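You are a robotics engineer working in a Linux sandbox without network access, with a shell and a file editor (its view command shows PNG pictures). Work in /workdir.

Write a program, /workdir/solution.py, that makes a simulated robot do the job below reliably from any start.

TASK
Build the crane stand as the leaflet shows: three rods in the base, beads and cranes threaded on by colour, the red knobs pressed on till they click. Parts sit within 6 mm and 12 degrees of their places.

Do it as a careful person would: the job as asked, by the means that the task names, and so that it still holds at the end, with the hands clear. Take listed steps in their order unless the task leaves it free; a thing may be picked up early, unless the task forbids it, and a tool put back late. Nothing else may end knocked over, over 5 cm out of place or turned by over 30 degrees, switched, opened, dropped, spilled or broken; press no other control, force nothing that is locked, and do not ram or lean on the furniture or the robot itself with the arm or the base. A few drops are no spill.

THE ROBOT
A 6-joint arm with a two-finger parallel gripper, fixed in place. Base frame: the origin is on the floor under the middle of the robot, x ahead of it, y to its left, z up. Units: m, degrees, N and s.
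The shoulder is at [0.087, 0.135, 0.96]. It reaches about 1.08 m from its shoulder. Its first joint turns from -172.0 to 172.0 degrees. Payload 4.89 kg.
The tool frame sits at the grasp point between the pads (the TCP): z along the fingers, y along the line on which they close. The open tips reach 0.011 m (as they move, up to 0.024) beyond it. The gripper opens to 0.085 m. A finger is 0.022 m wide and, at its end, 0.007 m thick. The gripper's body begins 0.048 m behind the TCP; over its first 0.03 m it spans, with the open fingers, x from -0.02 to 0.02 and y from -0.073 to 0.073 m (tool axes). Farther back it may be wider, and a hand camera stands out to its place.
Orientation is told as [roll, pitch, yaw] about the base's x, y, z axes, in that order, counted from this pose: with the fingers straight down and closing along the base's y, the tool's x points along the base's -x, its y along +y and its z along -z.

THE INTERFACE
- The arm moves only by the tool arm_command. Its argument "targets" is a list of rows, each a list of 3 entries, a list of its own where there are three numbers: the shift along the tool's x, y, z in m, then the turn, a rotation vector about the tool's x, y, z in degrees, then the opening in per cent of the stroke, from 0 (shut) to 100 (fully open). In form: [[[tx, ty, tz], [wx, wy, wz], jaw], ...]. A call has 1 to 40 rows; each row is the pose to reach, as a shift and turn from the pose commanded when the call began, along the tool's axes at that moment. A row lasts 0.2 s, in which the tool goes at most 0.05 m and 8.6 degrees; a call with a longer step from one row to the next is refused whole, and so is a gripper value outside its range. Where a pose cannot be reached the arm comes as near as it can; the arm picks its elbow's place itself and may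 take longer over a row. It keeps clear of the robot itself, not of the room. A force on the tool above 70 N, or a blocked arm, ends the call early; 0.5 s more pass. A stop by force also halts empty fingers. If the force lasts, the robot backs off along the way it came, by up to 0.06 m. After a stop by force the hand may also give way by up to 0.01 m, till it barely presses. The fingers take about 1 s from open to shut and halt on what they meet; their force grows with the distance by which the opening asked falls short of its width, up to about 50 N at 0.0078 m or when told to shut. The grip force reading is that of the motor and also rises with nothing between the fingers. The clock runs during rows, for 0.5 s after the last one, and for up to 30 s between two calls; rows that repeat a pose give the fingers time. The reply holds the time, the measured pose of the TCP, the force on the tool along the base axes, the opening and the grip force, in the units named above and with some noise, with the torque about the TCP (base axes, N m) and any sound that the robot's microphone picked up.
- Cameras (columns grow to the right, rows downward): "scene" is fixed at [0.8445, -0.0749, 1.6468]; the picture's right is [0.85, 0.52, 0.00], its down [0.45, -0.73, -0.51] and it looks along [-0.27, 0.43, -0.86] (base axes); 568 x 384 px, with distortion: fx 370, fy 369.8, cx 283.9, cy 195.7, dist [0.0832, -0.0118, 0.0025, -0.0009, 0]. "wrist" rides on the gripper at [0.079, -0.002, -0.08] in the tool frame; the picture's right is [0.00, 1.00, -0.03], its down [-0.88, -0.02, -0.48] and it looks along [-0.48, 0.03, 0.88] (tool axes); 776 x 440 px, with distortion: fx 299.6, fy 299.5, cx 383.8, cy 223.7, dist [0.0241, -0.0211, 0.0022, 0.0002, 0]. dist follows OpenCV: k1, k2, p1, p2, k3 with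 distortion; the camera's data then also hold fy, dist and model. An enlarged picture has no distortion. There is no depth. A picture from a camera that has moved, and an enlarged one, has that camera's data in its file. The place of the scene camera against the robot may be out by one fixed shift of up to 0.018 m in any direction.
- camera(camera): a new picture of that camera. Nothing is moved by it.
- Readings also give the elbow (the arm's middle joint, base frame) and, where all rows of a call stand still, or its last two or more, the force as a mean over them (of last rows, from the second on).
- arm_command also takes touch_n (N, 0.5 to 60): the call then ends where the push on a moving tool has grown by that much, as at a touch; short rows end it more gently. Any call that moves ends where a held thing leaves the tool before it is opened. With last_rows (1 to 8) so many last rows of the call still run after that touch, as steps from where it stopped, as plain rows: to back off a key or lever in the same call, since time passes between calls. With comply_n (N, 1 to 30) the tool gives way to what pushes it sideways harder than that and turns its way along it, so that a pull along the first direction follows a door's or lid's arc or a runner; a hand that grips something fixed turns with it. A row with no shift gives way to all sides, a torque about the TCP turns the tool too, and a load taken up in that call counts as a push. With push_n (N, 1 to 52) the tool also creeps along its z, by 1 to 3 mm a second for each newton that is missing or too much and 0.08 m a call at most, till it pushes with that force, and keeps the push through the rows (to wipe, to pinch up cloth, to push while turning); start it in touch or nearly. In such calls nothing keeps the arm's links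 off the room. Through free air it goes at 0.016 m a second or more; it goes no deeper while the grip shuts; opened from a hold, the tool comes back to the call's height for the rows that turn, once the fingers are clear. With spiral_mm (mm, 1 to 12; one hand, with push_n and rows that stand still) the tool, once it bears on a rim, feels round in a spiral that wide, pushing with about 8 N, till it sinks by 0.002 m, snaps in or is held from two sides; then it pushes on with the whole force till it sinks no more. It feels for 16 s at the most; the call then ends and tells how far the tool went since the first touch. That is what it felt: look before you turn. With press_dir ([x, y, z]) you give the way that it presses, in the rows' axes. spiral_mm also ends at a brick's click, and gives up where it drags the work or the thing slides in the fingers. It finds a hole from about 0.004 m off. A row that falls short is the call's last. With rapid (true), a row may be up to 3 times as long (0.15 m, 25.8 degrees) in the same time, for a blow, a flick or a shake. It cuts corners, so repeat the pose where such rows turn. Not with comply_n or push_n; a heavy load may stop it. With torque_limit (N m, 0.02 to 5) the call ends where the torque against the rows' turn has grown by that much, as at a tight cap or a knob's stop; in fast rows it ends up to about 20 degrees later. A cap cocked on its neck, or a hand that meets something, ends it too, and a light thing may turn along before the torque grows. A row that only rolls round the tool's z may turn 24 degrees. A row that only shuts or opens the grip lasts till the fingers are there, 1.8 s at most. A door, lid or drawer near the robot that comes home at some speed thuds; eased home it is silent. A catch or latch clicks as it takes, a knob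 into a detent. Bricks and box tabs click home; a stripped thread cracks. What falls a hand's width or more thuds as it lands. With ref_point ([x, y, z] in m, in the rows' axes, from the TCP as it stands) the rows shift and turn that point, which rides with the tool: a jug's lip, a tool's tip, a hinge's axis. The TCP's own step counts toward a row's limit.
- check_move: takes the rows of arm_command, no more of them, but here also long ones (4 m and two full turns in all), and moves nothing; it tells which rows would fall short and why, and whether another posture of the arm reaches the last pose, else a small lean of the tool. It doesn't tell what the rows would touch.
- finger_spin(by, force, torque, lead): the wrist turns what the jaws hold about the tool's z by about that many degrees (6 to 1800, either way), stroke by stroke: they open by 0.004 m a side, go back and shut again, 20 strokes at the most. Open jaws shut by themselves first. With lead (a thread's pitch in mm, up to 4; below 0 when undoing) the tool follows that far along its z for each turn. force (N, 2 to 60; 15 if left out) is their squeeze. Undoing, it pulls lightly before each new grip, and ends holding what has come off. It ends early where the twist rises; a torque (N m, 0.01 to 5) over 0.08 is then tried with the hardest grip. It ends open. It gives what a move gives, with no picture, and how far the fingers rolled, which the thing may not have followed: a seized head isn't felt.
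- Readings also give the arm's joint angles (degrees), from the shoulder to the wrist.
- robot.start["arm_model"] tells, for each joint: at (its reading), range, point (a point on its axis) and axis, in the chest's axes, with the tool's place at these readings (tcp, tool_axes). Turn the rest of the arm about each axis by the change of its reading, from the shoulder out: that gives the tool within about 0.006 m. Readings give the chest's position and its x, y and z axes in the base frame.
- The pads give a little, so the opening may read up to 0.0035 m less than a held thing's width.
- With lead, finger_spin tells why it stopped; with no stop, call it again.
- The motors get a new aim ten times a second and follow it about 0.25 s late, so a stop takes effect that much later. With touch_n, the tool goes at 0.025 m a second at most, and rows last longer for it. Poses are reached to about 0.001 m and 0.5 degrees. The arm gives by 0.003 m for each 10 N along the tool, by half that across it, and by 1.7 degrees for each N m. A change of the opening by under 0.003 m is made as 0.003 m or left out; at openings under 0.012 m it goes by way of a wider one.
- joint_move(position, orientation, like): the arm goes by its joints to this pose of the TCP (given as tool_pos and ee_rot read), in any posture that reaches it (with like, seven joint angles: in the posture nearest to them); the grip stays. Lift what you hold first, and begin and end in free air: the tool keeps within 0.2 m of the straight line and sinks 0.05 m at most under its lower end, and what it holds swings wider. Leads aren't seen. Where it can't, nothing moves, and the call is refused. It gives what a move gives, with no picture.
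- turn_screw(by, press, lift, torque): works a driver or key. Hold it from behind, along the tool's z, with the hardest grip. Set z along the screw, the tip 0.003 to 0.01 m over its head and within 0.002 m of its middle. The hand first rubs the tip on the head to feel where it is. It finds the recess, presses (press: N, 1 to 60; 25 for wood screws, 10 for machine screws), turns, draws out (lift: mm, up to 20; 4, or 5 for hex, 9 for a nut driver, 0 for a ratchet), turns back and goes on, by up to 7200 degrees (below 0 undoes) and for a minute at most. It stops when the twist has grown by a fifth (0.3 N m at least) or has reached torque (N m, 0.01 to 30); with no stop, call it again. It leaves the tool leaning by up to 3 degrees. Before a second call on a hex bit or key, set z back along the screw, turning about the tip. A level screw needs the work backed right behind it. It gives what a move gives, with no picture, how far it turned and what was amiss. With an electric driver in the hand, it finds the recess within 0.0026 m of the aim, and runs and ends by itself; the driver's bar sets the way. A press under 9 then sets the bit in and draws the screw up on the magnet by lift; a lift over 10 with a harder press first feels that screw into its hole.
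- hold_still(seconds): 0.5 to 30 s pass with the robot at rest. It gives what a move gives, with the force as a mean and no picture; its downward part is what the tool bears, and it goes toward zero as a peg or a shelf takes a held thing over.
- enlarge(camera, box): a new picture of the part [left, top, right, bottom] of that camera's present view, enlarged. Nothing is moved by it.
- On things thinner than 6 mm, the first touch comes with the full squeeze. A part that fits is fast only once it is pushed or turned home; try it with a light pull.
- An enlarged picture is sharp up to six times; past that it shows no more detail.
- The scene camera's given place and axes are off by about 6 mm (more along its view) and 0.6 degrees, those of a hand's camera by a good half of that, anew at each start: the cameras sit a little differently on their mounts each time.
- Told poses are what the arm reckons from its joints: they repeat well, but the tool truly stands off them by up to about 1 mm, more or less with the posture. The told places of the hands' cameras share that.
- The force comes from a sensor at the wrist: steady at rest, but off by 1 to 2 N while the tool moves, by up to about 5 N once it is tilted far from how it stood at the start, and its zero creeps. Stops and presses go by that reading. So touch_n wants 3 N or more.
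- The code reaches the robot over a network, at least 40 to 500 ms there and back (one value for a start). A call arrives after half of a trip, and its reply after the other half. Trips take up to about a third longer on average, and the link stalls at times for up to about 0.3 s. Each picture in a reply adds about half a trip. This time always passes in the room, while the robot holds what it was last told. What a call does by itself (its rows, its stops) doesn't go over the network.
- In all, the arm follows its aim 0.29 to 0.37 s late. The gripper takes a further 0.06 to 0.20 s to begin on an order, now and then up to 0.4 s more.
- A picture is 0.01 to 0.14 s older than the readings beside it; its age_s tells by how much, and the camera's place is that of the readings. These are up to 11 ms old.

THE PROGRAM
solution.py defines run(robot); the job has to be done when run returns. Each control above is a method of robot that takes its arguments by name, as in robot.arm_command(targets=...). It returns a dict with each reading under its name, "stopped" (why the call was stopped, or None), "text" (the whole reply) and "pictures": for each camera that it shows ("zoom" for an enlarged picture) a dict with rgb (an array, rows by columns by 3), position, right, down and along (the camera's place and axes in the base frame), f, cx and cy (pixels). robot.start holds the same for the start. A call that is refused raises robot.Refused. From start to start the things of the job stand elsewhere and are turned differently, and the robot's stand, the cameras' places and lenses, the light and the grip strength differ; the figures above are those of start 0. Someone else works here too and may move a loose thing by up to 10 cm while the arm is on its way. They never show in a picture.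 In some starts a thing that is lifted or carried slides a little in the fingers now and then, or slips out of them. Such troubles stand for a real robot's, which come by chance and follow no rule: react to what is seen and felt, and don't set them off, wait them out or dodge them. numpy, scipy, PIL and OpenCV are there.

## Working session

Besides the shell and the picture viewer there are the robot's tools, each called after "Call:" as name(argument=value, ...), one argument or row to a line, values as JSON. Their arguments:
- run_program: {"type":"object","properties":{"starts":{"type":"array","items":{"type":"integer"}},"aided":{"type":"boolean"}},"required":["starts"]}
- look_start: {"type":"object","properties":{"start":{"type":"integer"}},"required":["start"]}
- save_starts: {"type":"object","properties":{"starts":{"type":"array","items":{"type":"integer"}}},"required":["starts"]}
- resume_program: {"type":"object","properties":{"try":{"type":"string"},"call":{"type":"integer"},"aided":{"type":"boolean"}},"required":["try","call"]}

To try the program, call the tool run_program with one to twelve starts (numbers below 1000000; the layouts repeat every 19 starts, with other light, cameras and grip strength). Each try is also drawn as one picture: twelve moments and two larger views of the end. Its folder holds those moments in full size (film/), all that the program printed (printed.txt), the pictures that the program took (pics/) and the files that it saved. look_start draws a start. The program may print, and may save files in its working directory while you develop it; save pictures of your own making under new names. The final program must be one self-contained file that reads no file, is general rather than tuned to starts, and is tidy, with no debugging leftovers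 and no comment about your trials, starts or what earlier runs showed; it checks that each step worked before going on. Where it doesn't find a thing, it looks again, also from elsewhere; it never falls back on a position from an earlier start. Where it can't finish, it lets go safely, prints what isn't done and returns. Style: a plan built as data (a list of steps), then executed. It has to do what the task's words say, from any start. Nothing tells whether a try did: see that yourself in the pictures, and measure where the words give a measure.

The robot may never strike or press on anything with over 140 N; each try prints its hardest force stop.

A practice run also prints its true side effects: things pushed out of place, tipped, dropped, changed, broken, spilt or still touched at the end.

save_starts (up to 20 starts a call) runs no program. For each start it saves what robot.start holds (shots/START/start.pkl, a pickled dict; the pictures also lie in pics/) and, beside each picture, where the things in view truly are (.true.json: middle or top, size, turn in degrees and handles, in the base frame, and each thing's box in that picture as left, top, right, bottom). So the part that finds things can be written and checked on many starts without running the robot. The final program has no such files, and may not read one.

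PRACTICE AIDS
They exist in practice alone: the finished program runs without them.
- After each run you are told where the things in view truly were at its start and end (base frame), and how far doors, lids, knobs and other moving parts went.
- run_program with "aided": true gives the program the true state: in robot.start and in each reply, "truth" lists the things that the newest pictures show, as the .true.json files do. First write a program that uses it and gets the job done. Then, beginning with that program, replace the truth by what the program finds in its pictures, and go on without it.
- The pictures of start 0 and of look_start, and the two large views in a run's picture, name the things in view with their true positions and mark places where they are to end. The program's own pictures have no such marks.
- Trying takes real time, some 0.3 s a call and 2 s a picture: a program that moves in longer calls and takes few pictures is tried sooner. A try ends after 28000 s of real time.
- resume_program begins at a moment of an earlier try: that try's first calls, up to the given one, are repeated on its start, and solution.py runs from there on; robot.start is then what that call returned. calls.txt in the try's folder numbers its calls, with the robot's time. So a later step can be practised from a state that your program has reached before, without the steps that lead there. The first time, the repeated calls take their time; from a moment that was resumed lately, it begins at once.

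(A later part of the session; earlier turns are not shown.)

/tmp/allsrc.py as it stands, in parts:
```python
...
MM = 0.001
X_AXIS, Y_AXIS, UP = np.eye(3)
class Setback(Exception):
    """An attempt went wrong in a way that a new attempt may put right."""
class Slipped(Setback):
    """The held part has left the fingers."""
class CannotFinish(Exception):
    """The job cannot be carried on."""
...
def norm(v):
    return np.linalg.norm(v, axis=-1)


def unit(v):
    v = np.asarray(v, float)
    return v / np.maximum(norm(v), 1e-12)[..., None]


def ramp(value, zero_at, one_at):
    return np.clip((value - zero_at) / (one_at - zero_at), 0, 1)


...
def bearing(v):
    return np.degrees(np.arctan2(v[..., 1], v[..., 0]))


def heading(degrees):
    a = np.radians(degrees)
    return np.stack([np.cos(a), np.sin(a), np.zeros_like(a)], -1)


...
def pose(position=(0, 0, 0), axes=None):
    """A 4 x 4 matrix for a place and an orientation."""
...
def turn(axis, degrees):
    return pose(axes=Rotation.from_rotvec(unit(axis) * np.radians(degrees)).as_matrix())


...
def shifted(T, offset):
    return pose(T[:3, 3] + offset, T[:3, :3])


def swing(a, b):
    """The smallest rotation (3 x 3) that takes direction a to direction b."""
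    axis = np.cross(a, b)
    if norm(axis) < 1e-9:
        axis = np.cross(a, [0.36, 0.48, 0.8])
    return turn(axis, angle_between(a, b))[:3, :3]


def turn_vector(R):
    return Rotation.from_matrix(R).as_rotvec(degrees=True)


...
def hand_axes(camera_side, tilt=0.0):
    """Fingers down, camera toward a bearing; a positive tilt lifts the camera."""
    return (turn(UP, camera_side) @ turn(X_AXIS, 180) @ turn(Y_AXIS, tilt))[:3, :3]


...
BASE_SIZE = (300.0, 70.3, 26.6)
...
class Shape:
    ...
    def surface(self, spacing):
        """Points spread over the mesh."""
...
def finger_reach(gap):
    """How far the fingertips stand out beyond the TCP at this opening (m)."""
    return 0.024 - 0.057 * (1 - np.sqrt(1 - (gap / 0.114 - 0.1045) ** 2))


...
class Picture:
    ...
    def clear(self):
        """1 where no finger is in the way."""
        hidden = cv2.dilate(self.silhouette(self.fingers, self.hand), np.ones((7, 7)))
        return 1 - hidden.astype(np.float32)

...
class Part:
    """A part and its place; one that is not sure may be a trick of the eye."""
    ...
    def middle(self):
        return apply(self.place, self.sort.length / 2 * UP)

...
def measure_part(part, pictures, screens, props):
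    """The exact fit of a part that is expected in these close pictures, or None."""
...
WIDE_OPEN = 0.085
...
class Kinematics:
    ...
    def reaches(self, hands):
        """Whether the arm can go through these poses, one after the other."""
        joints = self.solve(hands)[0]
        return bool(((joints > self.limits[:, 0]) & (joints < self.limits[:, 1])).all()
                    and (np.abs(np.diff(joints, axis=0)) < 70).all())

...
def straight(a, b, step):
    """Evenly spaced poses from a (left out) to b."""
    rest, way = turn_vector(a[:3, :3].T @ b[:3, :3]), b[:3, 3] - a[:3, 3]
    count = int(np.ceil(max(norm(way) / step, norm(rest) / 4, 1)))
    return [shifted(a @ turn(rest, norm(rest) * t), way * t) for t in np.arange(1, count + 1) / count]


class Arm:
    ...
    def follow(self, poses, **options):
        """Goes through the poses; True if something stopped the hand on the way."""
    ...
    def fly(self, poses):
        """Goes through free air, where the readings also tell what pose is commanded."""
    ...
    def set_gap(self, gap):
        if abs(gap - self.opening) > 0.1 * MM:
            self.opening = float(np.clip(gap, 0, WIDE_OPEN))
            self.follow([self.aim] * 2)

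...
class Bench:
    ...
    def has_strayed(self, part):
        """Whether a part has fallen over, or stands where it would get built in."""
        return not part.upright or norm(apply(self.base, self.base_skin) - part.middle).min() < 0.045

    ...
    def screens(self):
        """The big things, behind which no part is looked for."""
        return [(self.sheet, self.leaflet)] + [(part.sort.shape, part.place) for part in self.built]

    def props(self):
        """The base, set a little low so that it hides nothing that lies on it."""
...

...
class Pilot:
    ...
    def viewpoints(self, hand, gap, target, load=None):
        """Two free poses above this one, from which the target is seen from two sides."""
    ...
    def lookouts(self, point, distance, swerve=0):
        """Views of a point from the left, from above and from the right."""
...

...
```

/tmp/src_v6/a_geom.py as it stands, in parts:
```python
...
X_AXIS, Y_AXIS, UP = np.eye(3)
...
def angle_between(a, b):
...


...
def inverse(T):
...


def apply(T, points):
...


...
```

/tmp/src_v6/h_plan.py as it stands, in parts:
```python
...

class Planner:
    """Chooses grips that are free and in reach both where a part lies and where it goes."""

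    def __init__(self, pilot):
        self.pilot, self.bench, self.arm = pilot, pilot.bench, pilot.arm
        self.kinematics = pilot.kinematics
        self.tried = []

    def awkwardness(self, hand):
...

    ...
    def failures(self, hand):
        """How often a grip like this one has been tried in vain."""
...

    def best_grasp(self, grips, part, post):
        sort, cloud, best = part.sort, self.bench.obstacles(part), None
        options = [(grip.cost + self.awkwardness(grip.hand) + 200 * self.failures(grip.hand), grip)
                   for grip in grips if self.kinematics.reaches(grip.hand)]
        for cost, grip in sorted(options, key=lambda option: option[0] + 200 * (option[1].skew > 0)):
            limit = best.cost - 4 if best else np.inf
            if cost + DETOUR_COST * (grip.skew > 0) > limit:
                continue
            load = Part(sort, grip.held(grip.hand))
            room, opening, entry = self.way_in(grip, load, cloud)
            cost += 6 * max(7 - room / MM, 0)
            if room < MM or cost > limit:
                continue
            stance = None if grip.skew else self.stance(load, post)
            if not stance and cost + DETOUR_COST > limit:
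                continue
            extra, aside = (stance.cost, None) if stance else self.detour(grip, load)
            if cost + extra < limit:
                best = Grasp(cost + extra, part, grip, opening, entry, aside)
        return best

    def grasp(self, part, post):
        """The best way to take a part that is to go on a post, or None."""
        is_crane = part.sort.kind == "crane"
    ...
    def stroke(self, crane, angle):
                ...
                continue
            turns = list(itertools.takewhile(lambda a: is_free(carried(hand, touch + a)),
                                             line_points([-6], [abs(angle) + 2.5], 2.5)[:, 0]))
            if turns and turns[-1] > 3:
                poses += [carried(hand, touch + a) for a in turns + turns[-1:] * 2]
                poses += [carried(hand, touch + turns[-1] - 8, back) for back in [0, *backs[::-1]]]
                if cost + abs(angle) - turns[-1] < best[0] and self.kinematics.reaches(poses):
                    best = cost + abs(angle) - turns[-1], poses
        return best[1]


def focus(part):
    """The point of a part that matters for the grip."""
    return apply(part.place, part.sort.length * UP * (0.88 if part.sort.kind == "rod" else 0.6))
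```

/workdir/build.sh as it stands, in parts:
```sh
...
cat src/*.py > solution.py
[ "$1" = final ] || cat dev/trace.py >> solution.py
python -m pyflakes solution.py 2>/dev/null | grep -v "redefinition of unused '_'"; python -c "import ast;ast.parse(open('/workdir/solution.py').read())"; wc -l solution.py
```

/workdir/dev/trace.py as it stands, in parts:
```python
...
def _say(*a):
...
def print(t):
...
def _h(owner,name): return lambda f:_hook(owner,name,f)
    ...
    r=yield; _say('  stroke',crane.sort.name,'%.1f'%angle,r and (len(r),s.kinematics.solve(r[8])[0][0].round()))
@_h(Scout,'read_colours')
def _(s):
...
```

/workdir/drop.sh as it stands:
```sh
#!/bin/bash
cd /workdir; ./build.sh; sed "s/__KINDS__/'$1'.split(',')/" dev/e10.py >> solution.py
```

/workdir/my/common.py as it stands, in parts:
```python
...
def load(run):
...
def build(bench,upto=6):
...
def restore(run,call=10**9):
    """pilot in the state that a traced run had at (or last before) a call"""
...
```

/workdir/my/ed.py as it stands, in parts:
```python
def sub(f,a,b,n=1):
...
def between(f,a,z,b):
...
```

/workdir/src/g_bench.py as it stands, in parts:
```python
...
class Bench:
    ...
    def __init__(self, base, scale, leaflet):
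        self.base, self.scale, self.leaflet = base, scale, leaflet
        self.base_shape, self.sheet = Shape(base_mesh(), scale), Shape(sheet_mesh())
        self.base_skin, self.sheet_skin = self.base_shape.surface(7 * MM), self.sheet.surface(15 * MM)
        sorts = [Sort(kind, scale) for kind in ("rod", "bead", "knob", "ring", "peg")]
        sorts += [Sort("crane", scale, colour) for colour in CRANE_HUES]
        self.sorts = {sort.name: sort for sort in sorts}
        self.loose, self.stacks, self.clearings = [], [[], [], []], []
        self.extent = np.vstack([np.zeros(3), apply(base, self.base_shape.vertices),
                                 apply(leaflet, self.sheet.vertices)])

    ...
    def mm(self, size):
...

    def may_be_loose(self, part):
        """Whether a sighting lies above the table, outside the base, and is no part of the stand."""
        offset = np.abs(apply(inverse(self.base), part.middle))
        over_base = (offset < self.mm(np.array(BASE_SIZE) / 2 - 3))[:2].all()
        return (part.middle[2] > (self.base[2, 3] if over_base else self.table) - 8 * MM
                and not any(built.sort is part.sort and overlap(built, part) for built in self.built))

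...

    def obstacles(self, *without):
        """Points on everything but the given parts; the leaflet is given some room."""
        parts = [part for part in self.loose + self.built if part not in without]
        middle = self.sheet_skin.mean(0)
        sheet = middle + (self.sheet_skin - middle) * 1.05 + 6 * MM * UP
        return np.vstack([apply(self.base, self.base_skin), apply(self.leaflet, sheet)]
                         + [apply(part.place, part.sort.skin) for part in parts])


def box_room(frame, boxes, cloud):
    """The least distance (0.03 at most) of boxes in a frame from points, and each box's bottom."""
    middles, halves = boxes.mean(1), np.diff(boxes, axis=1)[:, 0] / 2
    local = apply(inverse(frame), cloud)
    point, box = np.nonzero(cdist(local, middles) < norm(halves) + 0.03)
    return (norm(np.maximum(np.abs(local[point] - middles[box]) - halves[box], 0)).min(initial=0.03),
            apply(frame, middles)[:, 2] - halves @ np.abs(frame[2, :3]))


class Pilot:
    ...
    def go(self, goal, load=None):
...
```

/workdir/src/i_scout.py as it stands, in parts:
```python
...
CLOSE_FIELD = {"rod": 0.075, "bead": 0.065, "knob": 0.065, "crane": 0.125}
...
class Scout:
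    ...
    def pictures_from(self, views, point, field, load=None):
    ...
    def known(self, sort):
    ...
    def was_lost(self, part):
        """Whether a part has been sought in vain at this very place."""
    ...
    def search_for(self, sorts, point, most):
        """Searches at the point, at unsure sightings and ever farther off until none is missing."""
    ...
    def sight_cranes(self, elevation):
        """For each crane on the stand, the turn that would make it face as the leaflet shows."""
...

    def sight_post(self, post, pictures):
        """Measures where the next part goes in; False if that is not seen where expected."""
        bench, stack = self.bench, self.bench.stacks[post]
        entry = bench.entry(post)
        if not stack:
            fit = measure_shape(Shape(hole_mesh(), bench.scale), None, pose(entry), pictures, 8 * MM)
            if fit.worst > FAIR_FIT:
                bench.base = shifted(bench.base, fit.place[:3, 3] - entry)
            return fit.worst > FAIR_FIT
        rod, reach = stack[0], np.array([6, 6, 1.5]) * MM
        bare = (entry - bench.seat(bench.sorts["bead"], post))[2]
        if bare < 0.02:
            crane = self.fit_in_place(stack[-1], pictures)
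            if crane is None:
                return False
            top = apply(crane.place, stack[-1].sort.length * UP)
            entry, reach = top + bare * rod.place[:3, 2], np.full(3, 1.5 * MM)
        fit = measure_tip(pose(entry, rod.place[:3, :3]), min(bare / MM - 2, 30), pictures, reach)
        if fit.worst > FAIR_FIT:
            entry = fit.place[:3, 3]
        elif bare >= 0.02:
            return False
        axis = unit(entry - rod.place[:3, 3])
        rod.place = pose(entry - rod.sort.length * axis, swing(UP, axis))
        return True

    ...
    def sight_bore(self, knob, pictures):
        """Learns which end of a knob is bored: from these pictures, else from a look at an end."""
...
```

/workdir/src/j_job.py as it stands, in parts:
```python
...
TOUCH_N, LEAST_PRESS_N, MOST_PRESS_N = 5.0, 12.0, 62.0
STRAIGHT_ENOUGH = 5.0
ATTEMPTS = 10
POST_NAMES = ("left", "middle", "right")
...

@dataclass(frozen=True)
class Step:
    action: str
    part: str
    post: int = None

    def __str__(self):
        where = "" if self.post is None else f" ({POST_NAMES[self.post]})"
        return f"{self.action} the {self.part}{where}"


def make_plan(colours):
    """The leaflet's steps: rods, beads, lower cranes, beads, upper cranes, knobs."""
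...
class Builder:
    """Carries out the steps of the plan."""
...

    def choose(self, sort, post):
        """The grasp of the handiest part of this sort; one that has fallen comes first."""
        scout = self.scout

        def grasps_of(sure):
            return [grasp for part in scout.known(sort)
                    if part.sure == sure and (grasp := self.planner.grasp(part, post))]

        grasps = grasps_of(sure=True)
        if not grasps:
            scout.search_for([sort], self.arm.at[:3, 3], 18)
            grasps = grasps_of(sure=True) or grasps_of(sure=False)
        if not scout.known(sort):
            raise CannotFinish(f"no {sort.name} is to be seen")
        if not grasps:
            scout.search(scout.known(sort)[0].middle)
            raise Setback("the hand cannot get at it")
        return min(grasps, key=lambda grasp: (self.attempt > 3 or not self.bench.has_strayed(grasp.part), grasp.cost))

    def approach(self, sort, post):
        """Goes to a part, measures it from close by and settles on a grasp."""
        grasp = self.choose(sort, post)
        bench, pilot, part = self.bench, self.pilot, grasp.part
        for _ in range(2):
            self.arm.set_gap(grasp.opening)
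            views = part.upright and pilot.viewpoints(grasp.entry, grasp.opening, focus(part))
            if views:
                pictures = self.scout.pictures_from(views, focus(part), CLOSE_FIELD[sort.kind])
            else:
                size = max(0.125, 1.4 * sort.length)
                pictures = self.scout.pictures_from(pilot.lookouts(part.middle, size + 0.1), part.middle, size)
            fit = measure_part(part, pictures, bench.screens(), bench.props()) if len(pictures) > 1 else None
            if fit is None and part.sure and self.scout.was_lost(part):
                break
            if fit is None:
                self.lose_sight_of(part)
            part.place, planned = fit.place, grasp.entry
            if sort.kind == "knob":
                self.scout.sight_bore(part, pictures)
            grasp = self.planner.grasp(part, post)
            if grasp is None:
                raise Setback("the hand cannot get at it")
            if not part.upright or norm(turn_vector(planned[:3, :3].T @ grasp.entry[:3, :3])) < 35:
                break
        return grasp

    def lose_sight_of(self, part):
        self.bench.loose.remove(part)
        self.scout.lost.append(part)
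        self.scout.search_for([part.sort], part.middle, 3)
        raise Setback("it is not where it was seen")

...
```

View /workdir/my/m.png

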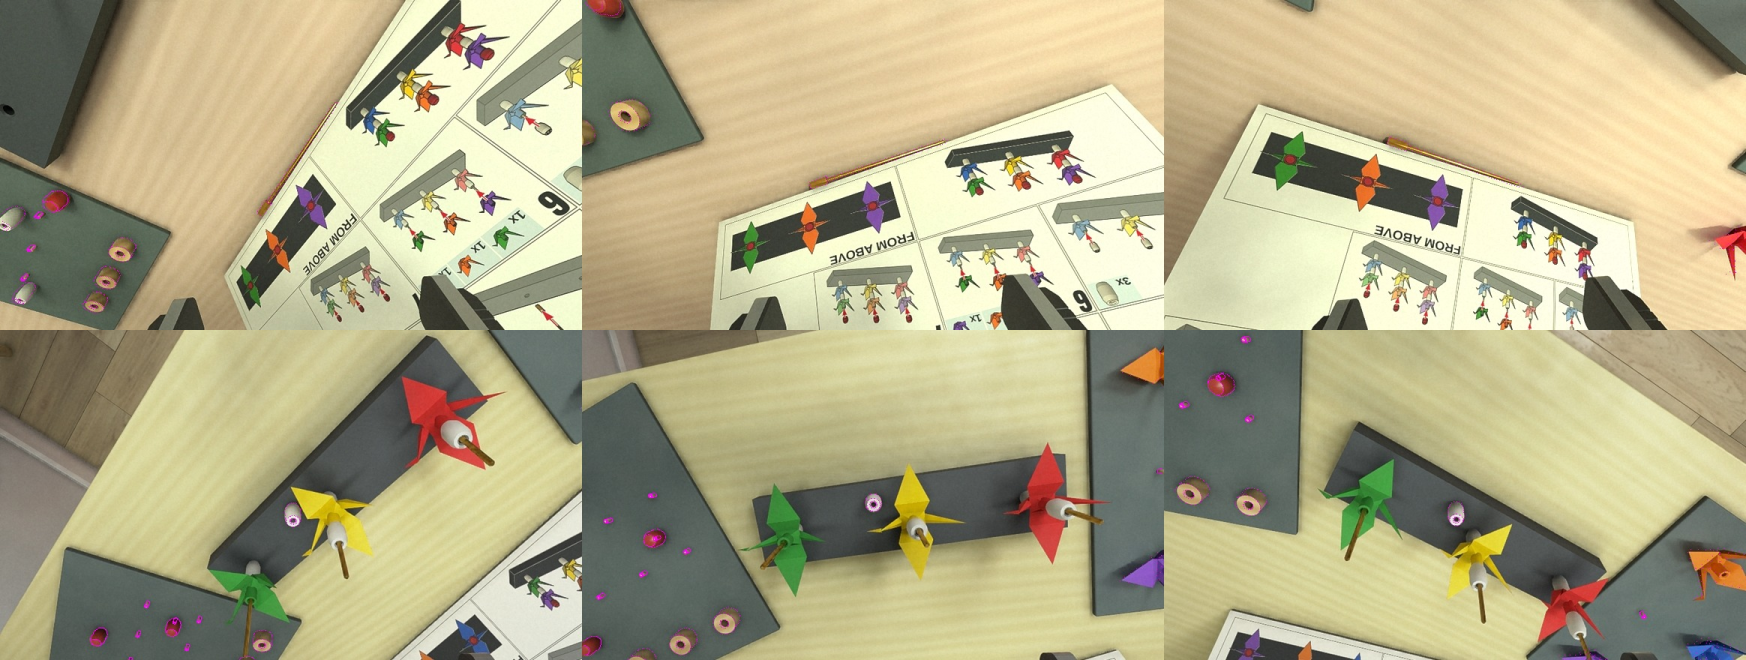

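```bash
cd /workdir/my && export OMP_NUM_THREADS=1 && cat > t5.py <<'E'
from common import *
pilot=restore('023_start1007'); B=pilot.bench
for c in (100,110,120,130,145):
    B=restore('023_start1007',c).bench
    p=[p for p in B.loose if p.sort.kind=='rod'][0]
    ends=apply(p.place,np.array([[0,0,0],[0,0,p.sort.length]]))
    print(apply(inverse(B.leaflet),ends).ravel()*1000,(ends[:,2]-B.table)*1000)
print((apply(B.leaflet,B.sheet.vertices)[:,2]-B.table)*1000,angle_between(B.leaflet[:3,2],UP))
E
python t5.py; cat ../src/d_survey.py | sed -n '/def leaning_plane/,$p'; cat ../src/a_geom.py | sed -n '1,45p'
```

```text
[  -8.3   -49.18    4.87 -155.4   -40.5     8.42] [ 6.36 13.43]
[  -9.55  -47.22    7.74 -156.84  -41.78    6.78] [ 9.46 11.49]
[  -8.64  -49.61    4.98 -155.6   -39.3     9.68] [ 6.03 15.09]
[  -9.26  -46.96    7.95 -156.55  -41.52    7.52] [ 9.8  12.08]
[  -9.4   -48.39    6.96 -156.62  -41.26    7.82] [ 8.06 12.45]
[  2.14 266.58   8.57 273.  ] 60.457074582789204
def leaning_plane(cloud, eye):
    """A frame (x right, y up, z toward the eye) on the steep plane with most of the points."""
    chance, best = np.random.default_rng(0), np.zeros(len(cloud), bool)
    for a, b, c in cloud[chance.integers(len(cloud), size=(600, 3))] if len(cloud) else ():
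        normal = unit(np.cross(b - a, c - a))
        near = np.abs((cloud - a) @ normal) < 4 * MM
        if 0.4 < norm(normal[:2]) and near.sum() > best.sum():
            best = near
    if best.sum() < 30:
        return None
    middle = cloud[best].mean(0)
    normal = np.linalg.svd(cloud[best] - middle, full_matrices=False)[2][2]
    normal *= np.sign(normal @ (eye - middle))
    right = unit(np.cross(UP, normal))
    return pose(middle, np.array([right, np.cross(normal, right), normal]).T)


def find_leaflet(pictures, table):
    """The leaflet's frame, with its origin in the middle of the view from above, or None."""
    cloud = matched_points(pictures)
    plane = leaning_plane(cloud[cloud[:, 2] > table + 0.04], pictures[-1].eye)
    return None if plane is None else read_leaflet(pictures[-1], plane, table)[0]


def read_leaflet(picture, plane, table):
    """The leaflet's frame and the drawn cranes' colours (lower row, upper row; None if unsure).

    The finished stand is drawn once from the side and once from above; both are read.
    """
    grid = apply(plane, level_grid(np.zeros(3), 0.34, MM))
    pixels, names = picture.project(grid), list(CRANE_HUES)
    inks = [sample(picture.likeness(hue, printed=True), pixels) for hue in CRANE_HUES.values()]
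    inks = np.array([np.maximum(cv2.blur(ink, (9, 7)) - cv2.blur(ink, (61, 61)), 0) for ink in inks])
    inks *= picture.frames(pixels) & (grid[..., 2] > table)
    any_ink, best = np.sqrt(inks.max(0)), (-1, None, None)
    for size, lean in itertools.product((0.96, 0.98, 1, 1.02, 1.04), range(-3, 4)):
        spots = np.round(size * DRAWN_CRANES @ turn(UP, lean)[:2, :2].T).astype(int)
        votes = sum(np.roll(any_ink, (-y, -x), (0, 1)) for x, y in spots)
        if votes.max() > best[0]:
            best = votes.max(), lean, spots + np.unravel_index(np.argmax(votes), votes.shape)[::-1]
    _, lean, spots = best
    x, y = spots.T % len(grid)
    evidence = inks[:, y, x].T
    lower, upper, above = evidence.reshape(3, 3, -1)
    chosen = linear_sum_assignment(np.vstack([lower, (upper + above) / 2]), maximize=True)[1]
    sure = evidence[np.arange(9), np.r_[chosen, chosen[3:]]].min() > 0.15
    frame = pose(grid[y[7], x[7]], plane[:3, :3]) @ turn(UP, lean) @ pose(-DRAWN_CRANES[7, 1] * MM * Y_AXIS)
    return frame, [names[k] for k in chosen] if sure else None


"""Builds the crane stand that the leaflet shows.

The wrist camera finds the base and the parts and reads the cranes' colours off
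the leaflet. The job is then written down as a list of steps, and each step is
carried out and checked before the next one begins.
"""
import itertools
from contextlib import suppress
from dataclasses import dataclass
from functools import cached_property, lru_cache

import cv2
import numpy as np
from scipy import ndimage
from scipy.optimize import linear_sum_assignment
from scipy.spatial import ConvexHull
from scipy.spatial.distance import cdist
from scipy.spatial.transform import Rotation

MM = 0.001
X_AXIS, Y_AXIS, UP = np.eye(3)


class Setback(Exception):
    """An attempt went wrong in a way that a new attempt may put right."""


class Slipped(Setback):
    """The held part has left the fingers."""


class CannotFinish(Exception):
    """The job cannot be carried on."""


# ---------------------------------------------------------------- geometry

def norm(v):
    return np.linalg.norm(v, axis=-1)


def unit(v):
    v = np.asarray(v, float)
    return v / np.maximum(norm(v), 1e-12)[..., None]
```

```bash
cd /workdir/my && export OMP_NUM_THREADS=1 && cat > e.py <<'E'
from ed import *
between('g_bench.py','''        """Points on everything but the given parts; the leaflet''','''        return np.vstack([apply(self.base, self.base_skin), apply(self.leaflet, sheet)]''','''        """Points on everything but the given parts; the leaflet is given more room higher up."""
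        parts = [part for part in self.loose + self.built if part not in without]
        sheet = self.sheet_skin * 1.04 + 8 * MM * ramp(self.sheet_skin[:, 1:2], -0.04, 0.02) * UP
''')
sub('g_bench.py','self.sheet.surface(15 * MM)','self.sheet.surface(12 * MM)')
sub('h_plan.py','''class Planner:''','''def shoving_hands(part, spot, radius):
    """(cost, the way that the fingertips face, the way that they go, the hand) with the shut
    fingers at a spot of a part. Where they go askew, only their edge is behind the spot."""
    ends = np.array(list(itertools.product((-11, 11), (-7.5, 7.5), [0]))) * MM
    for side, lean, roll in itertools.product(range(0, 360, 15), (0, 25, 45, 60, 72), range(0, 360, 90)):
        side += round(bearing(part.place[:3, 2]))
        tips = turn(UP, side) @ turn(Y_AXIS, lean) @ pose(axes=hand_axes(roll))
        corners = apply(tips, ends)
        hand = shifted(tips @ pose(-finger_reach(0) * UP),
                       np.r_[spot[:2], part.lowest + 4 * MM - corners[:, 2].min()])
        for face, skew in itertools.product(range(side, side + 360, 90), (0, 1, -1)):
            edge = heading(face + 90)
            if lean or not roll:
                yield (8 * abs(skew), heading(face), (face + 30 * skew) % 360,
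                       shifted(hand, skew * ((corners @ edge).max() - radius / 2) * edge))


class Planner:''')
sub('h_plan.py','''        return best[1]


def focus''','''        return best[1]

    def shove(self, part):
        """Poses (from afar, beside it, at the end) in which the shut fingers push a part toward
        open ground, or None. A rod is pushed at its foot."""
        sort, clearance, best = part.sort, self.pilot.clearance, (np.inf, None)
        spot, radius = (part.place[:3, 3], sort.width) if sort.kind == "rod" else (part.middle, sort.width / 2)
        cloud, own = self.bench.obstacles(part), apply(part.place, sort.skin)
        walls = cloud[(cloud[:, 2] > part.lowest + 4 * MM) & (norm(cloud - spot) < 0.3)]

        @lru_cache
        def gains(direction):
            """By how many mm the ground gets more open with each 5 mm that the part can go."""
            way = spot + np.arange(0, 0.061, 0.005)[:, None] * heading(direction)
            room = cdist(way, walls).min(1, initial=1)
            openness = (cdist(way[:, :2], walls[:, :2]) - (walls[:, 2] - spot[2]) / 2).min(1, initial=1)
            gain = (np.minimum(openness, 0.03) - min(openness[0], 0.03) + 0.2 * norm(way - spot)) / MM
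            return gain[np.cumprod(room > min(room[0], radius) - MM) > 0]

        def is_free(hand):
            return clearance(hand, 0, cloud) > 1.5 * MM

        options = [(cost + self.awkwardness(hand) / 2 + 200 * self.failures(hand), face, direction, hand)
                   for cost, face, direction, hand in shoving_hands(part, spot, radius)
                   if gains(direction).max() > 4 and self.kinematics.reaches(hand)]
        for cost, face, direction, hand in sorted(options, key=lambda o: o[0] - gains(o[2]).max()):
            if cost - gains(direction).max() > best[0] - 5 or not is_free(shifted(hand, -0.015 * face)):
                continue
            behind = (shifted(hand, -back * face) for back in np.arange(0.01, 0.07, 0.003))
            start = next((there for there in behind if clearance(there, 0, own) > 3 * MM), None)
            if start is None:
                continue
            way = list(itertools.takewhile(is_free, (shifted(start, 0.005 * k * heading(direction))
                                                     for k in range(len(gains(direction)) + 1))))
            gain = gains(direction)[:max(len(way) - 1, 1)]
            if gain.max() < 4 or cost - gain.max() > best[0]:
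                continue
            for entry in shifted(start, 0.05 * UP), start @ pose(-0.07 * UP):
                if (self.pilot.is_free(entry, 0, np.vstack([cloud, own])) and self.kinematics.reaches(way)
                        and all(is_free(there) and clearance(there, 0, own) > 0
                                for there in straight(start, entry, 0.007))):
                    best = cost - gain.max(), (hand, entry, start, way[gain.argmax() + 1])
                    break
        return best[1]


def focus''')
E
python e.py; cat > t_shove.py <<'E'
from common import *
def try_shove(pl,p,post,say=print):
    B=pl.bench; out=''
    for k in range(4):
        t0=time.process_time(); r=pl.shove(p); dt=time.process_time()-t0
        if r is None: return False,out+' NOSHOVE %.0fs'%dt
        hand,entry,start,end=r; d=(end-start)[:3,3]; d=d*(1-.004/norm(d)); h=inverse(B.base)@hand
        out+=' [lean %d az %d y %.1f d %s %.0fs]'%(angle_between(h[:3,2],-UP),bearing(-h[:3,2]),h[2,1],(d@B.base[:3,:3]*1000)[:2].round(),dt)
        if p.sort.kind=='rod':
            tip=apply(p.place,p.sort.length*UP)+p.place[:3,2]*(d@p.place[:3,2]); foot=p.place[:3,3]+d; p.place=pose(foot,swing(p.place[:3,2],tip-foot)@p.place[:3,:3])
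        else: p.place=shifted(p.place,d)
        l=apply(inverse(B.base),p.middle); half=B.mm(np.array(BASE_SIZE))/2
        if p.lowest>B.table+.015 and (abs(l[:2])>half[:2]).any():
            k=int(abs(l[1])>half[1]); p.place=shifted(p.place,(B.table-p.lowest)*UP+B.base[:3,k]*(np.sign(l[k])*(half[k]+(.04 if p.sort.kind=='crane' else .018))-l[k]))
        if pl.grasp(p,post): return True,out+' OK'
    return False,out+' STUCK'
if __name__=='__main__':
  for run,kind in(('022_start1002','knob'),('023_start1','bead'),('023_start1007','rod')):
    pl=Planner(restore(run)); p=[p for p in pl.bench.loose if p.sort.kind==kind][0]
    print(run,apply(inverse(pl.bench.base),p.middle)*1000,try_shove(pl,p,2)[1])
E
python t_shove.py
```

```text
022_start1002 [-73.85  25.92   8.96]  [lean 24 az 59 y 0.0 d [11. -0.] 5s] NOSHOVE 4s
023_start1 [ 33.91 -18.11  14.03]  [lean 45 az -60 y 0.7 d [-53. -30.] 5s] OK
023_start1007 [ 19.6  227.65 -17.75]  [lean 25 az -67 y 0.0 d [-37. -48.] 1s] OK
```

```bash
cd /workdir/my && export OMP_NUM_THREADS=1 && cat > t_shove2.py <<'E'
"""parts dropped on or beside the base in real states; cases without a grasp are cached"""
from common import *
from t_shove import try_shove
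from multiprocessing import Pool
RUNS=['023_start0','023_start2','023_start3','023_start4','022_start1002','023_start1']
def case(n):
    rng=np.random.default_rng(n); pilot=restore(RUNS[n%6]); B=pilot.bench; kind=('knob','bead')[n//6%2]; s=B.sorts[kind]
    B.loose=[p for p in B.loose if p.sort.kind in('ring','peg')]; B.stacks=[[],[],[]]; build(B,5 if kind=='knob' else 3); cloud=B.obstacles()
    while True:
        l=rng.uniform(-1,1,3)*(.16,.065,0); rest=s.rests[0][0] if rng.uniform()<.5 else pose()
        p=Part(s,B.base@pose(l)@turn(UP,rng.uniform(0,360))@rest); over=(abs(l[:2])<B.mm(np.array(BASE_SIZE[:2]))/2).all()
        p.place=shifted(p.place,((B.base[2,3] if over else B.table)-p.lowest)*UP); sk=apply(p.place,s.skin)
        c=cloud[(cloud[:,2]>p.lowest+.002)&(norm(cloud-p.middle)<.12)]
        if norm(sk[::3,None]-c).min()>.003: break
    B.loose.append(p); return Planner(pilot),p,'%d %s at %s lean %d'%(n,kind,(apply(inverse(B.base),p.middle)*1000).round(),angle_between(p.place[:3,2],UP))
def first(n):
    pl,p,_=case(n); return pl.grasp(p,n%3) is None
def second(n):
    pl,p,t=case(n); ok,o=try_shove(pl,p,n%3); return ok,t+o
if __name__=='__main__':
  with Pool(2) as P:
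    if not os.path.exists('/tmp/none.pkl'): pickle.dump(np.nonzero(P.map(first,range(72),1))[0],open('/tmp/none.pkl','wb'))
    N=pickle.load(open('/tmp/none.pkl','rb')); R=P.map(second,N,1); print(len(N),sum(r[0] for r in R))
    for ok,t in R:
        if not ok: print(t)
E
time python t_shove2.py
```

```text
30 18
5 knob at [ 98.  40. -19.] lean 89 [lean 25 az 124 y 0.0 d [-16.  -1.] 5s] NOSHOVE 4s
16 knob at [21. -9.  8.] lean 89 NOSHOVE 6s
17 knob at [-37.  -9.  10.] lean 0 [lean 45 az -83 y -0.7 d [-18.  25.] 7s] NOSHOVE 9s
23 bead at [62. 19.  8.] lean 89 [lean 45 az 70 y 0.7 d [-14. -39.] 3s] [lean 45 az -94 y -0.7 d [ 3. 36.] 3s] [lean 45 az 85 y -0.7 d [ -3. -36.] 3s] [lean 45 az -94 y -0.7 d [ 3. 36.] 3s] STUCK
24 knob at [-54. -12.  10.] lean 0 [lean 45 az -86 y -0.7 d [-2. 26.] 7s] NOSHOVE 8s
36 knob at [-55. -12.  10.] lean 0 [lean 45 az -86 y -0.7 d [-2. 26.] 6s] NOSHOVE 8s
40 knob at [73. 25.  8.] lean 89 NOSHOVE 6s
48 knob at [-36.  12.  10.] lean 0 NOSHOVE 9s
49 knob at [-44.  12.   9.] lean 0 [lean 45 az 87 y 0.7 d [26. -1.] 6s] NOSHOVE 6s
52 knob at [37. 10.  8.] lean 89 NOSHOVE 8s
57 bead at [59. -4.  8.] lean 89 [lean 45 az -83 y 0.7 d [-2. 21.] 3s] [lean 45 az 81 y -0.7 d [ -5. -36.] 3s] NOSHOVE 4s
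62 knob at [35. 32.  9.] lean 89 [lean 25 az 54 y 0.0 d [16. -1.] 4s] NOSHOVE 4s
real	6m17.056s
user	12m16.138s
sys	0m0.296s
```

```bash
cd /workdir/my && export OMP_NUM_THREADS=1 && cat > e.py <<'E'
from ed import *
sub('h_plan.py','(0, 25, 45, 60, 72), range(0, 360, 90)','(0, 25, 42, 55, 72), range(0, 360, 90)')
sub('h_plan.py','''            gain = (np.minimum(openness, 0.03) - min(openness[0], 0.03) + 0.2 * norm(way - spot)) / MM
''','''            merit = np.minimum(openness, 0.03) + 0.15 * norm(way - spot) - 0.02 * self.bench.over_base(way, 2)
            gain = (merit - merit[0]) / MM
''')
between('g_bench.py','    def may_be_loose','                and not any(built','''    def over_base(self, points, margin_mm):
        offsets = np.abs(apply(inverse(self.base), points))
        return (offsets < self.mm(np.array(BASE_SIZE) / 2 + margin_mm))[..., :2].all(-1)

    def may_be_loose(self, part):
        """Whether a sighting lies above the table, outside the base, and is no part of the stand."""
        ground = self.base[2, 3] if self.over_base(part.middle, -3) else self.table
        return (part.middle[2] > ground - 8 * MM
''')
between('g_bench.py','    def obstacles','\n\ndef box_room','''    def obstacles(self, *without, wingspan=1.0):
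        """Points on everything but the given parts; the leaflet is given more room higher up.
        The cranes may be counted narrower than they are, since they turn aside at a touch."""
        sheet = self.sheet_skin * 1.04 + 8 * MM * ramp(self.sheet_skin[:, 1:2], -0.04, 0.02) * UP
        return np.vstack([apply(self.base, self.base_skin), apply(self.leaflet, sheet)] + [
            apply(part.place, part.sort.skin * ((wingspan, wingspan, 1) if part.sort.kind == "crane" else 1))
            for part in self.loose + self.built if part not in without])
''')
sub('h_plan.py','cloud, own = self.bench.obstacles(part), apply(part.place, sort.skin)\n        walls','cloud, own = self.bench.obstacles(part, wingspan=0.75), apply(part.place, sort.skin)\n        walls')
E
python e.py; time timeout 550 python t_shove2.py | cut -c1-220
```

```text
30 28
52 knob at [37. 10.  8.] lean 89 [lean 41 az -86 y -0.7 d [ 5. 10.] 6s] [lean 42 az 63 y 0.0 d [10. -5.] 5s] NOSHOVE 5s
62 knob at [35. 32.  9.] lean 89 [lean 24 az 99 y -0.4 d [-20.   7.] 4s] [lean 24 az 114 y -0.4 d [-61.   6.] 4s] [lean 25 az 39 y 0.4 d [-16.  -3.] 4s] NOSHOVE 3s
real	2m27.496s
user	4m49.929s
sys	0m0.177s
```

```bash
cd /workdir/my && export OMP_NUM_THREADS=1 && cat > e.py <<'E'
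from ed import *
between('h_plan.py','    def shove(self, part):','\n\ndef focus','''    def shove(self, part):
        """How the shut fingers can push a part toward open ground, or None."""
        bench, clearance, is_rod = self.bench, self.pilot.clearance, part.sort.kind == "rod"
        spot, radius = part.place[:3, 3] if is_rod else part.middle, part.sort.width / (2 - is_rod)
        cloud, own = bench.obstacles(part, wingspan=0.75), apply(part.place, part.sort.skin)
        walls = cloud[(cloud[:, 2] > part.lowest + 4 * MM) & (norm(cloud - spot) < 0.3)]
        everything, best = bench.obstacles(), Shove(np.inf)

        @lru_cache
        def gains(direction):
            """How much better the part is placed after each 5 mm that it can go."""
            way = spot + np.arange(0, 0.061, 0.005)[:, None] * heading(direction)
            room = cdist(way, walls).min(1, initial=1)
            openness = (cdist(way[:, :2], walls[:, :2]) - (walls[:, 2] - spot[2]) / 2).min(1, initial=0.03)
            merit = (openness + 0.15 * norm(way - spot) - 0.02 * bench.over_base(way, 2)) / MM
            return (merit - merit[0])[np.cumprod(room > min(room[0], radius) - MM) > 0]

        def is_free(hand):
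            return clearance(hand, 0, cloud) > 1.5 * MM

        def is_way_in(entry, start):
            return self.pilot.is_free(entry, 0, everything) and all(
                is_free(hand) and clearance(hand, 0, own) > 0 for hand in straight(start, entry, 0.007))

        options = [(cost + self.awkwardness(hand) / 2 + 200 * self.failures(hand), face, direction, hand)
                   for cost, face, direction, hand in shoving_hands(part, spot, radius)
                   if gains(direction).max() > 4 and self.kinematics.reaches(hand)]
        for cost, face, direction, hand in sorted(options, key=lambda o: o[0] - gains(o[2]).max()):
            if cost - gains(direction).max() > best.cost - 5 or not is_free(shifted(hand, -0.015 * face)):
                continue
            behind = [shifted(hand, -back * face) for back in np.arange(0.01, 0.07, 0.003)]
            start = next((there for there in behind if clearance(there, 0, own) > 3 * MM), hand)
            way = [shifted(start, 0.005 * k * heading(direction)) for k in range(14)]
            gain = gains(direction)[:max(len(list(itertools.takewhile(is_free, way))) - 1, 1)]
            end = way[gain.argmax() + 1]
            for entry in shifted(start, 0.05 * UP), start @ pose(-0.1 * UP):
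                if (gain.max() > max(4, cost - best.cost) and self.kinematics.reaches([start, end])
                        and is_way_in(entry, start)):
                    best = Shove(cost - gain.max() - 1, hand, entry, start, end)
        return None if best.hand is None else best
''')
sub('h_plan.py','''@dataclass
class Stance:''','''@dataclass
class Shove:
    """The shut fingers come in from `entry` and push from `start` by way of `hand` to `end`."""
    cost: float
    hand: np.ndarray = None
    entry: np.ndarray = None
    start: np.ndarray = None
    end: np.ndarray = None


@dataclass
class Stance:''')
sub('my/t_shove.py','hand,entry,start,end=r;','hand,entry,start,end=r.hand,r.entry,r.start,r.end;')
between('j_job.py','    def choose(self','    def lose_sight_of','''    def choose(self, sort, post):
        """The handiest part of this sort and, if it stands upright, a grasp for it.
        A part that has strayed comes first."""
        scout = self.scout
        if not any(part.sure for part in scout.known(sort)):
            scout.search_for([sort], self.arm.at[:3, 3], 18)
        if not scout.known(sort):
            raise CannotFinish(f"no {sort.name} is to be seen")
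        ranks = {part: (not part.sure, not self.bench.has_strayed(part)) for part in scout.known(sort)}
        grasps = {part: self.planner.grasp(part, post) if part.upright else None
                  for part in ranks if ranks[part] == min(ranks.values())}
        return min(grasps.items(), key=lambda option: option[1].cost if option[1] else np.inf)

    def approach(self, sort, post):
        """Goes to a part, measures it from close by and settles on a grasp."""
        part, grasp = self.choose(sort, post)
        self.scout.sight_cranes_near(part)
        for _ in range(2):
            self.measure(part, grasp)
            planned, grasp = grasp, self.planner.grasp(part, post)
            if grasp is None or self.planner.keeps_failing(part):
                self.shove(part)
            if grasp is None:
                raise Setback("the hand cannot get at it")
            if (not (planned and part.upright)
                    or norm(turn_vector(planned.entry[:3, :3].T @ grasp.entry[:3, :3])) < 35):
                break
        return grasp

    def measure(self, part, grasp):
        bench, pilot, scout, sort = self.bench, self.pilot, self.scout, part.sort
        self.arm.set_gap(grasp.opening if grasp else WIDE_OPEN)
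        views = grasp and pilot.viewpoints(grasp.entry, grasp.opening, focus(part))
        if views:
            pictures = scout.pictures_from(views, focus(part), CLOSE_FIELD[sort.kind])
        else:
            size = max(0.125, 1.4 * sort.length)
            views = pilot.lookouts(part.middle, size + 0.1, (0, 25, -25)[self.attempt % 3])
            pictures = scout.pictures_from(views, part.middle, size)
        fit = measure_part(part, pictures, bench.screens(), bench.props()) if len(pictures) > 1 else None
        if fit:
            part.place = fit.place
        elif not part.sure or not scout.was_lost(part):
            self.lose_sight_of(part, "it is not where it was seen")
        if sort.kind == "knob":
            scout.sight_bore(part, pictures)

    def shove(self, part):
        """Pushes a part that cannot be taken where it lies, if there is room for that."""
        arm, shove = self.arm, self.planner.shove(part)
        if shove is None:
            return
        self.planner.tried.append(shove.hand)
        arm.set_gap(0)
        self.pilot.go(shove.entry)
        thin = part.sort.kind == "rod"
        if arm.follow(straight(arm.aim, shove.start, 3 * MM), touch_n=TOUCH_N) or thin and arm.follow(
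                straight(arm.aim, shifted(shove.start, -12 * MM * UP), MM), touch_n=TOUCH_N):
            arm.fly([shifted(arm.aim, MM * UP)])
        start = arm.aim
        if (start - shove.start)[2, 3] < 3 * MM:
            arm.follow(straight(start, shifted(start, (shove.end - shove.start)[:3, 3]), 2.5 * MM),
                       touch_n=TOUCH_N)
            arm.follow(straight(arm.aim, shifted(start, MM * UP), 6 * MM))
        arm.fly(straight(arm.aim, shove.entry, 8 * MM))
        self.lose_sight_of(part, "it had to be pushed into the open")

''')
sub('j_job.py','''    def lose_sight_of(self, part):''','''    def lose_sight_of(self, part, why):''')
sub('j_job.py','''        raise Setback("it is not where it was seen")''','''        raise Setback(why)''')
sub('j_job.py','''            self.lose_sight_of(part)
        self.planner.tried.pop()''','''            self.lose_sight_of(part, "the fingers missed it")
        self.planner.tried.clear()''')
sub('j_job.py','ATTEMPTS = 10','ATTEMPTS = 16')
sub('h_plan.py','''    def best_grasp(''','''    def keeps_failing(self, part):
        """True after every second grip that has failed on a part that strayed."""
        return len(self.tried) % 3 == 2 and self.bench.has_strayed(part)

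    def best_grasp(''')
sub('i_scout.py','''    def sight_post(self''','''    def sight_cranes_near(self, part):
        """A part that fell by the stand may have turned the cranes."""
        if any(built.sort.kind == "crane" and norm(built.middle - part.middle) < 0.13
               for built in self.bench.built):
            with suppress(Setback):
                self.sight_cranes(40)

    def sight_post(self''')
sub('dev/trace.py',"""@_h(Scout,'read_colours')""","""@_h(Planner,'shove')
def _(s,p):
    r=yield; _say('>>  shove',p.sort.name,apply(inverse(s.bench.base),p.middle)*1000,r and 'lean %d by %s'%(angle_between(r.hand[:3,2],-UP),(r.end-r.start)[:3,3]@s.bench.base[:3,:3]*1000))
@_h(Scout,'read_colours')""")
E
python e.py; cd ..; cat > dev/e11.py <<'E'

# dev: leave a carried part at an awkward spot
_SPOTS=__KINDS__
_A={'n':-1,'armed':None}
_old_do=Builder.do; _old_insert=Builder.insert
def _do(s,step):
    if 'steps' not in _A:
        _A['rng']=rng=np.random.default_rng(int(abs(s.bench.base[0,3])*1e6))
        groups={'rod':[0,1,2],'bead1':[3,4,5],'crane1':[6,7,8],'bead2':[9,10,11],'crane2':[12,13,14],'knob':[15,16,17]}
        _A['steps']={int(rng.choice(groups[k])) for k in _SPOTS}
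    if step.action=='put':
        _A['n']+=1; _A['armed']=_A['n'] in _A['steps']
    return _old_do(s,step)
def _insert(s,post):
    if not _A['armed']: return _old_insert(s,post)
    _A['armed']=False; B=s.bench; arm=s.arm; load=s.load; rng=_A['rng']; cloud=B.obstacles()
    for k in range(3000):
        if load.sort.kind=='rod':
            at=apply(B.leaflet,(rng.uniform(-.22,.02),-.046,0))+unit(B.leaflet[:3,2]*(1,1,0))*rng.uniform(.01,.05); at[2]=B.table+.01+k*1e-4
        else: at=apply(B.base,(rng.choice([-1,1])*rng.uniform(.03,.085),rng.uniform(-.03,.03),.01+k*2e-4))
        hand=shifted(turn(UP,rng.uniform(0,360))@inverse(load.place),at)
        if s.pilot.is_free(hand,.03,cloud,load): break
    s.pilot.go(hand,load); arm.set_gap(load.sort.width+.006)
    _say('DROP',load.sort.name,apply(inverse(B.base),at)*1000); s.pilot.go(shifted(hand,.03*UP))
    raise Slipped('dropped on purpose')
Builder.do=_do; Builder.insert=_insert
E
sed -i 's#dev/e10.py#dev/${2:-e10}.py#' drop.sh; ./drop.sh rod,bead2,knob e11
```

```text
2476 solution.py
```

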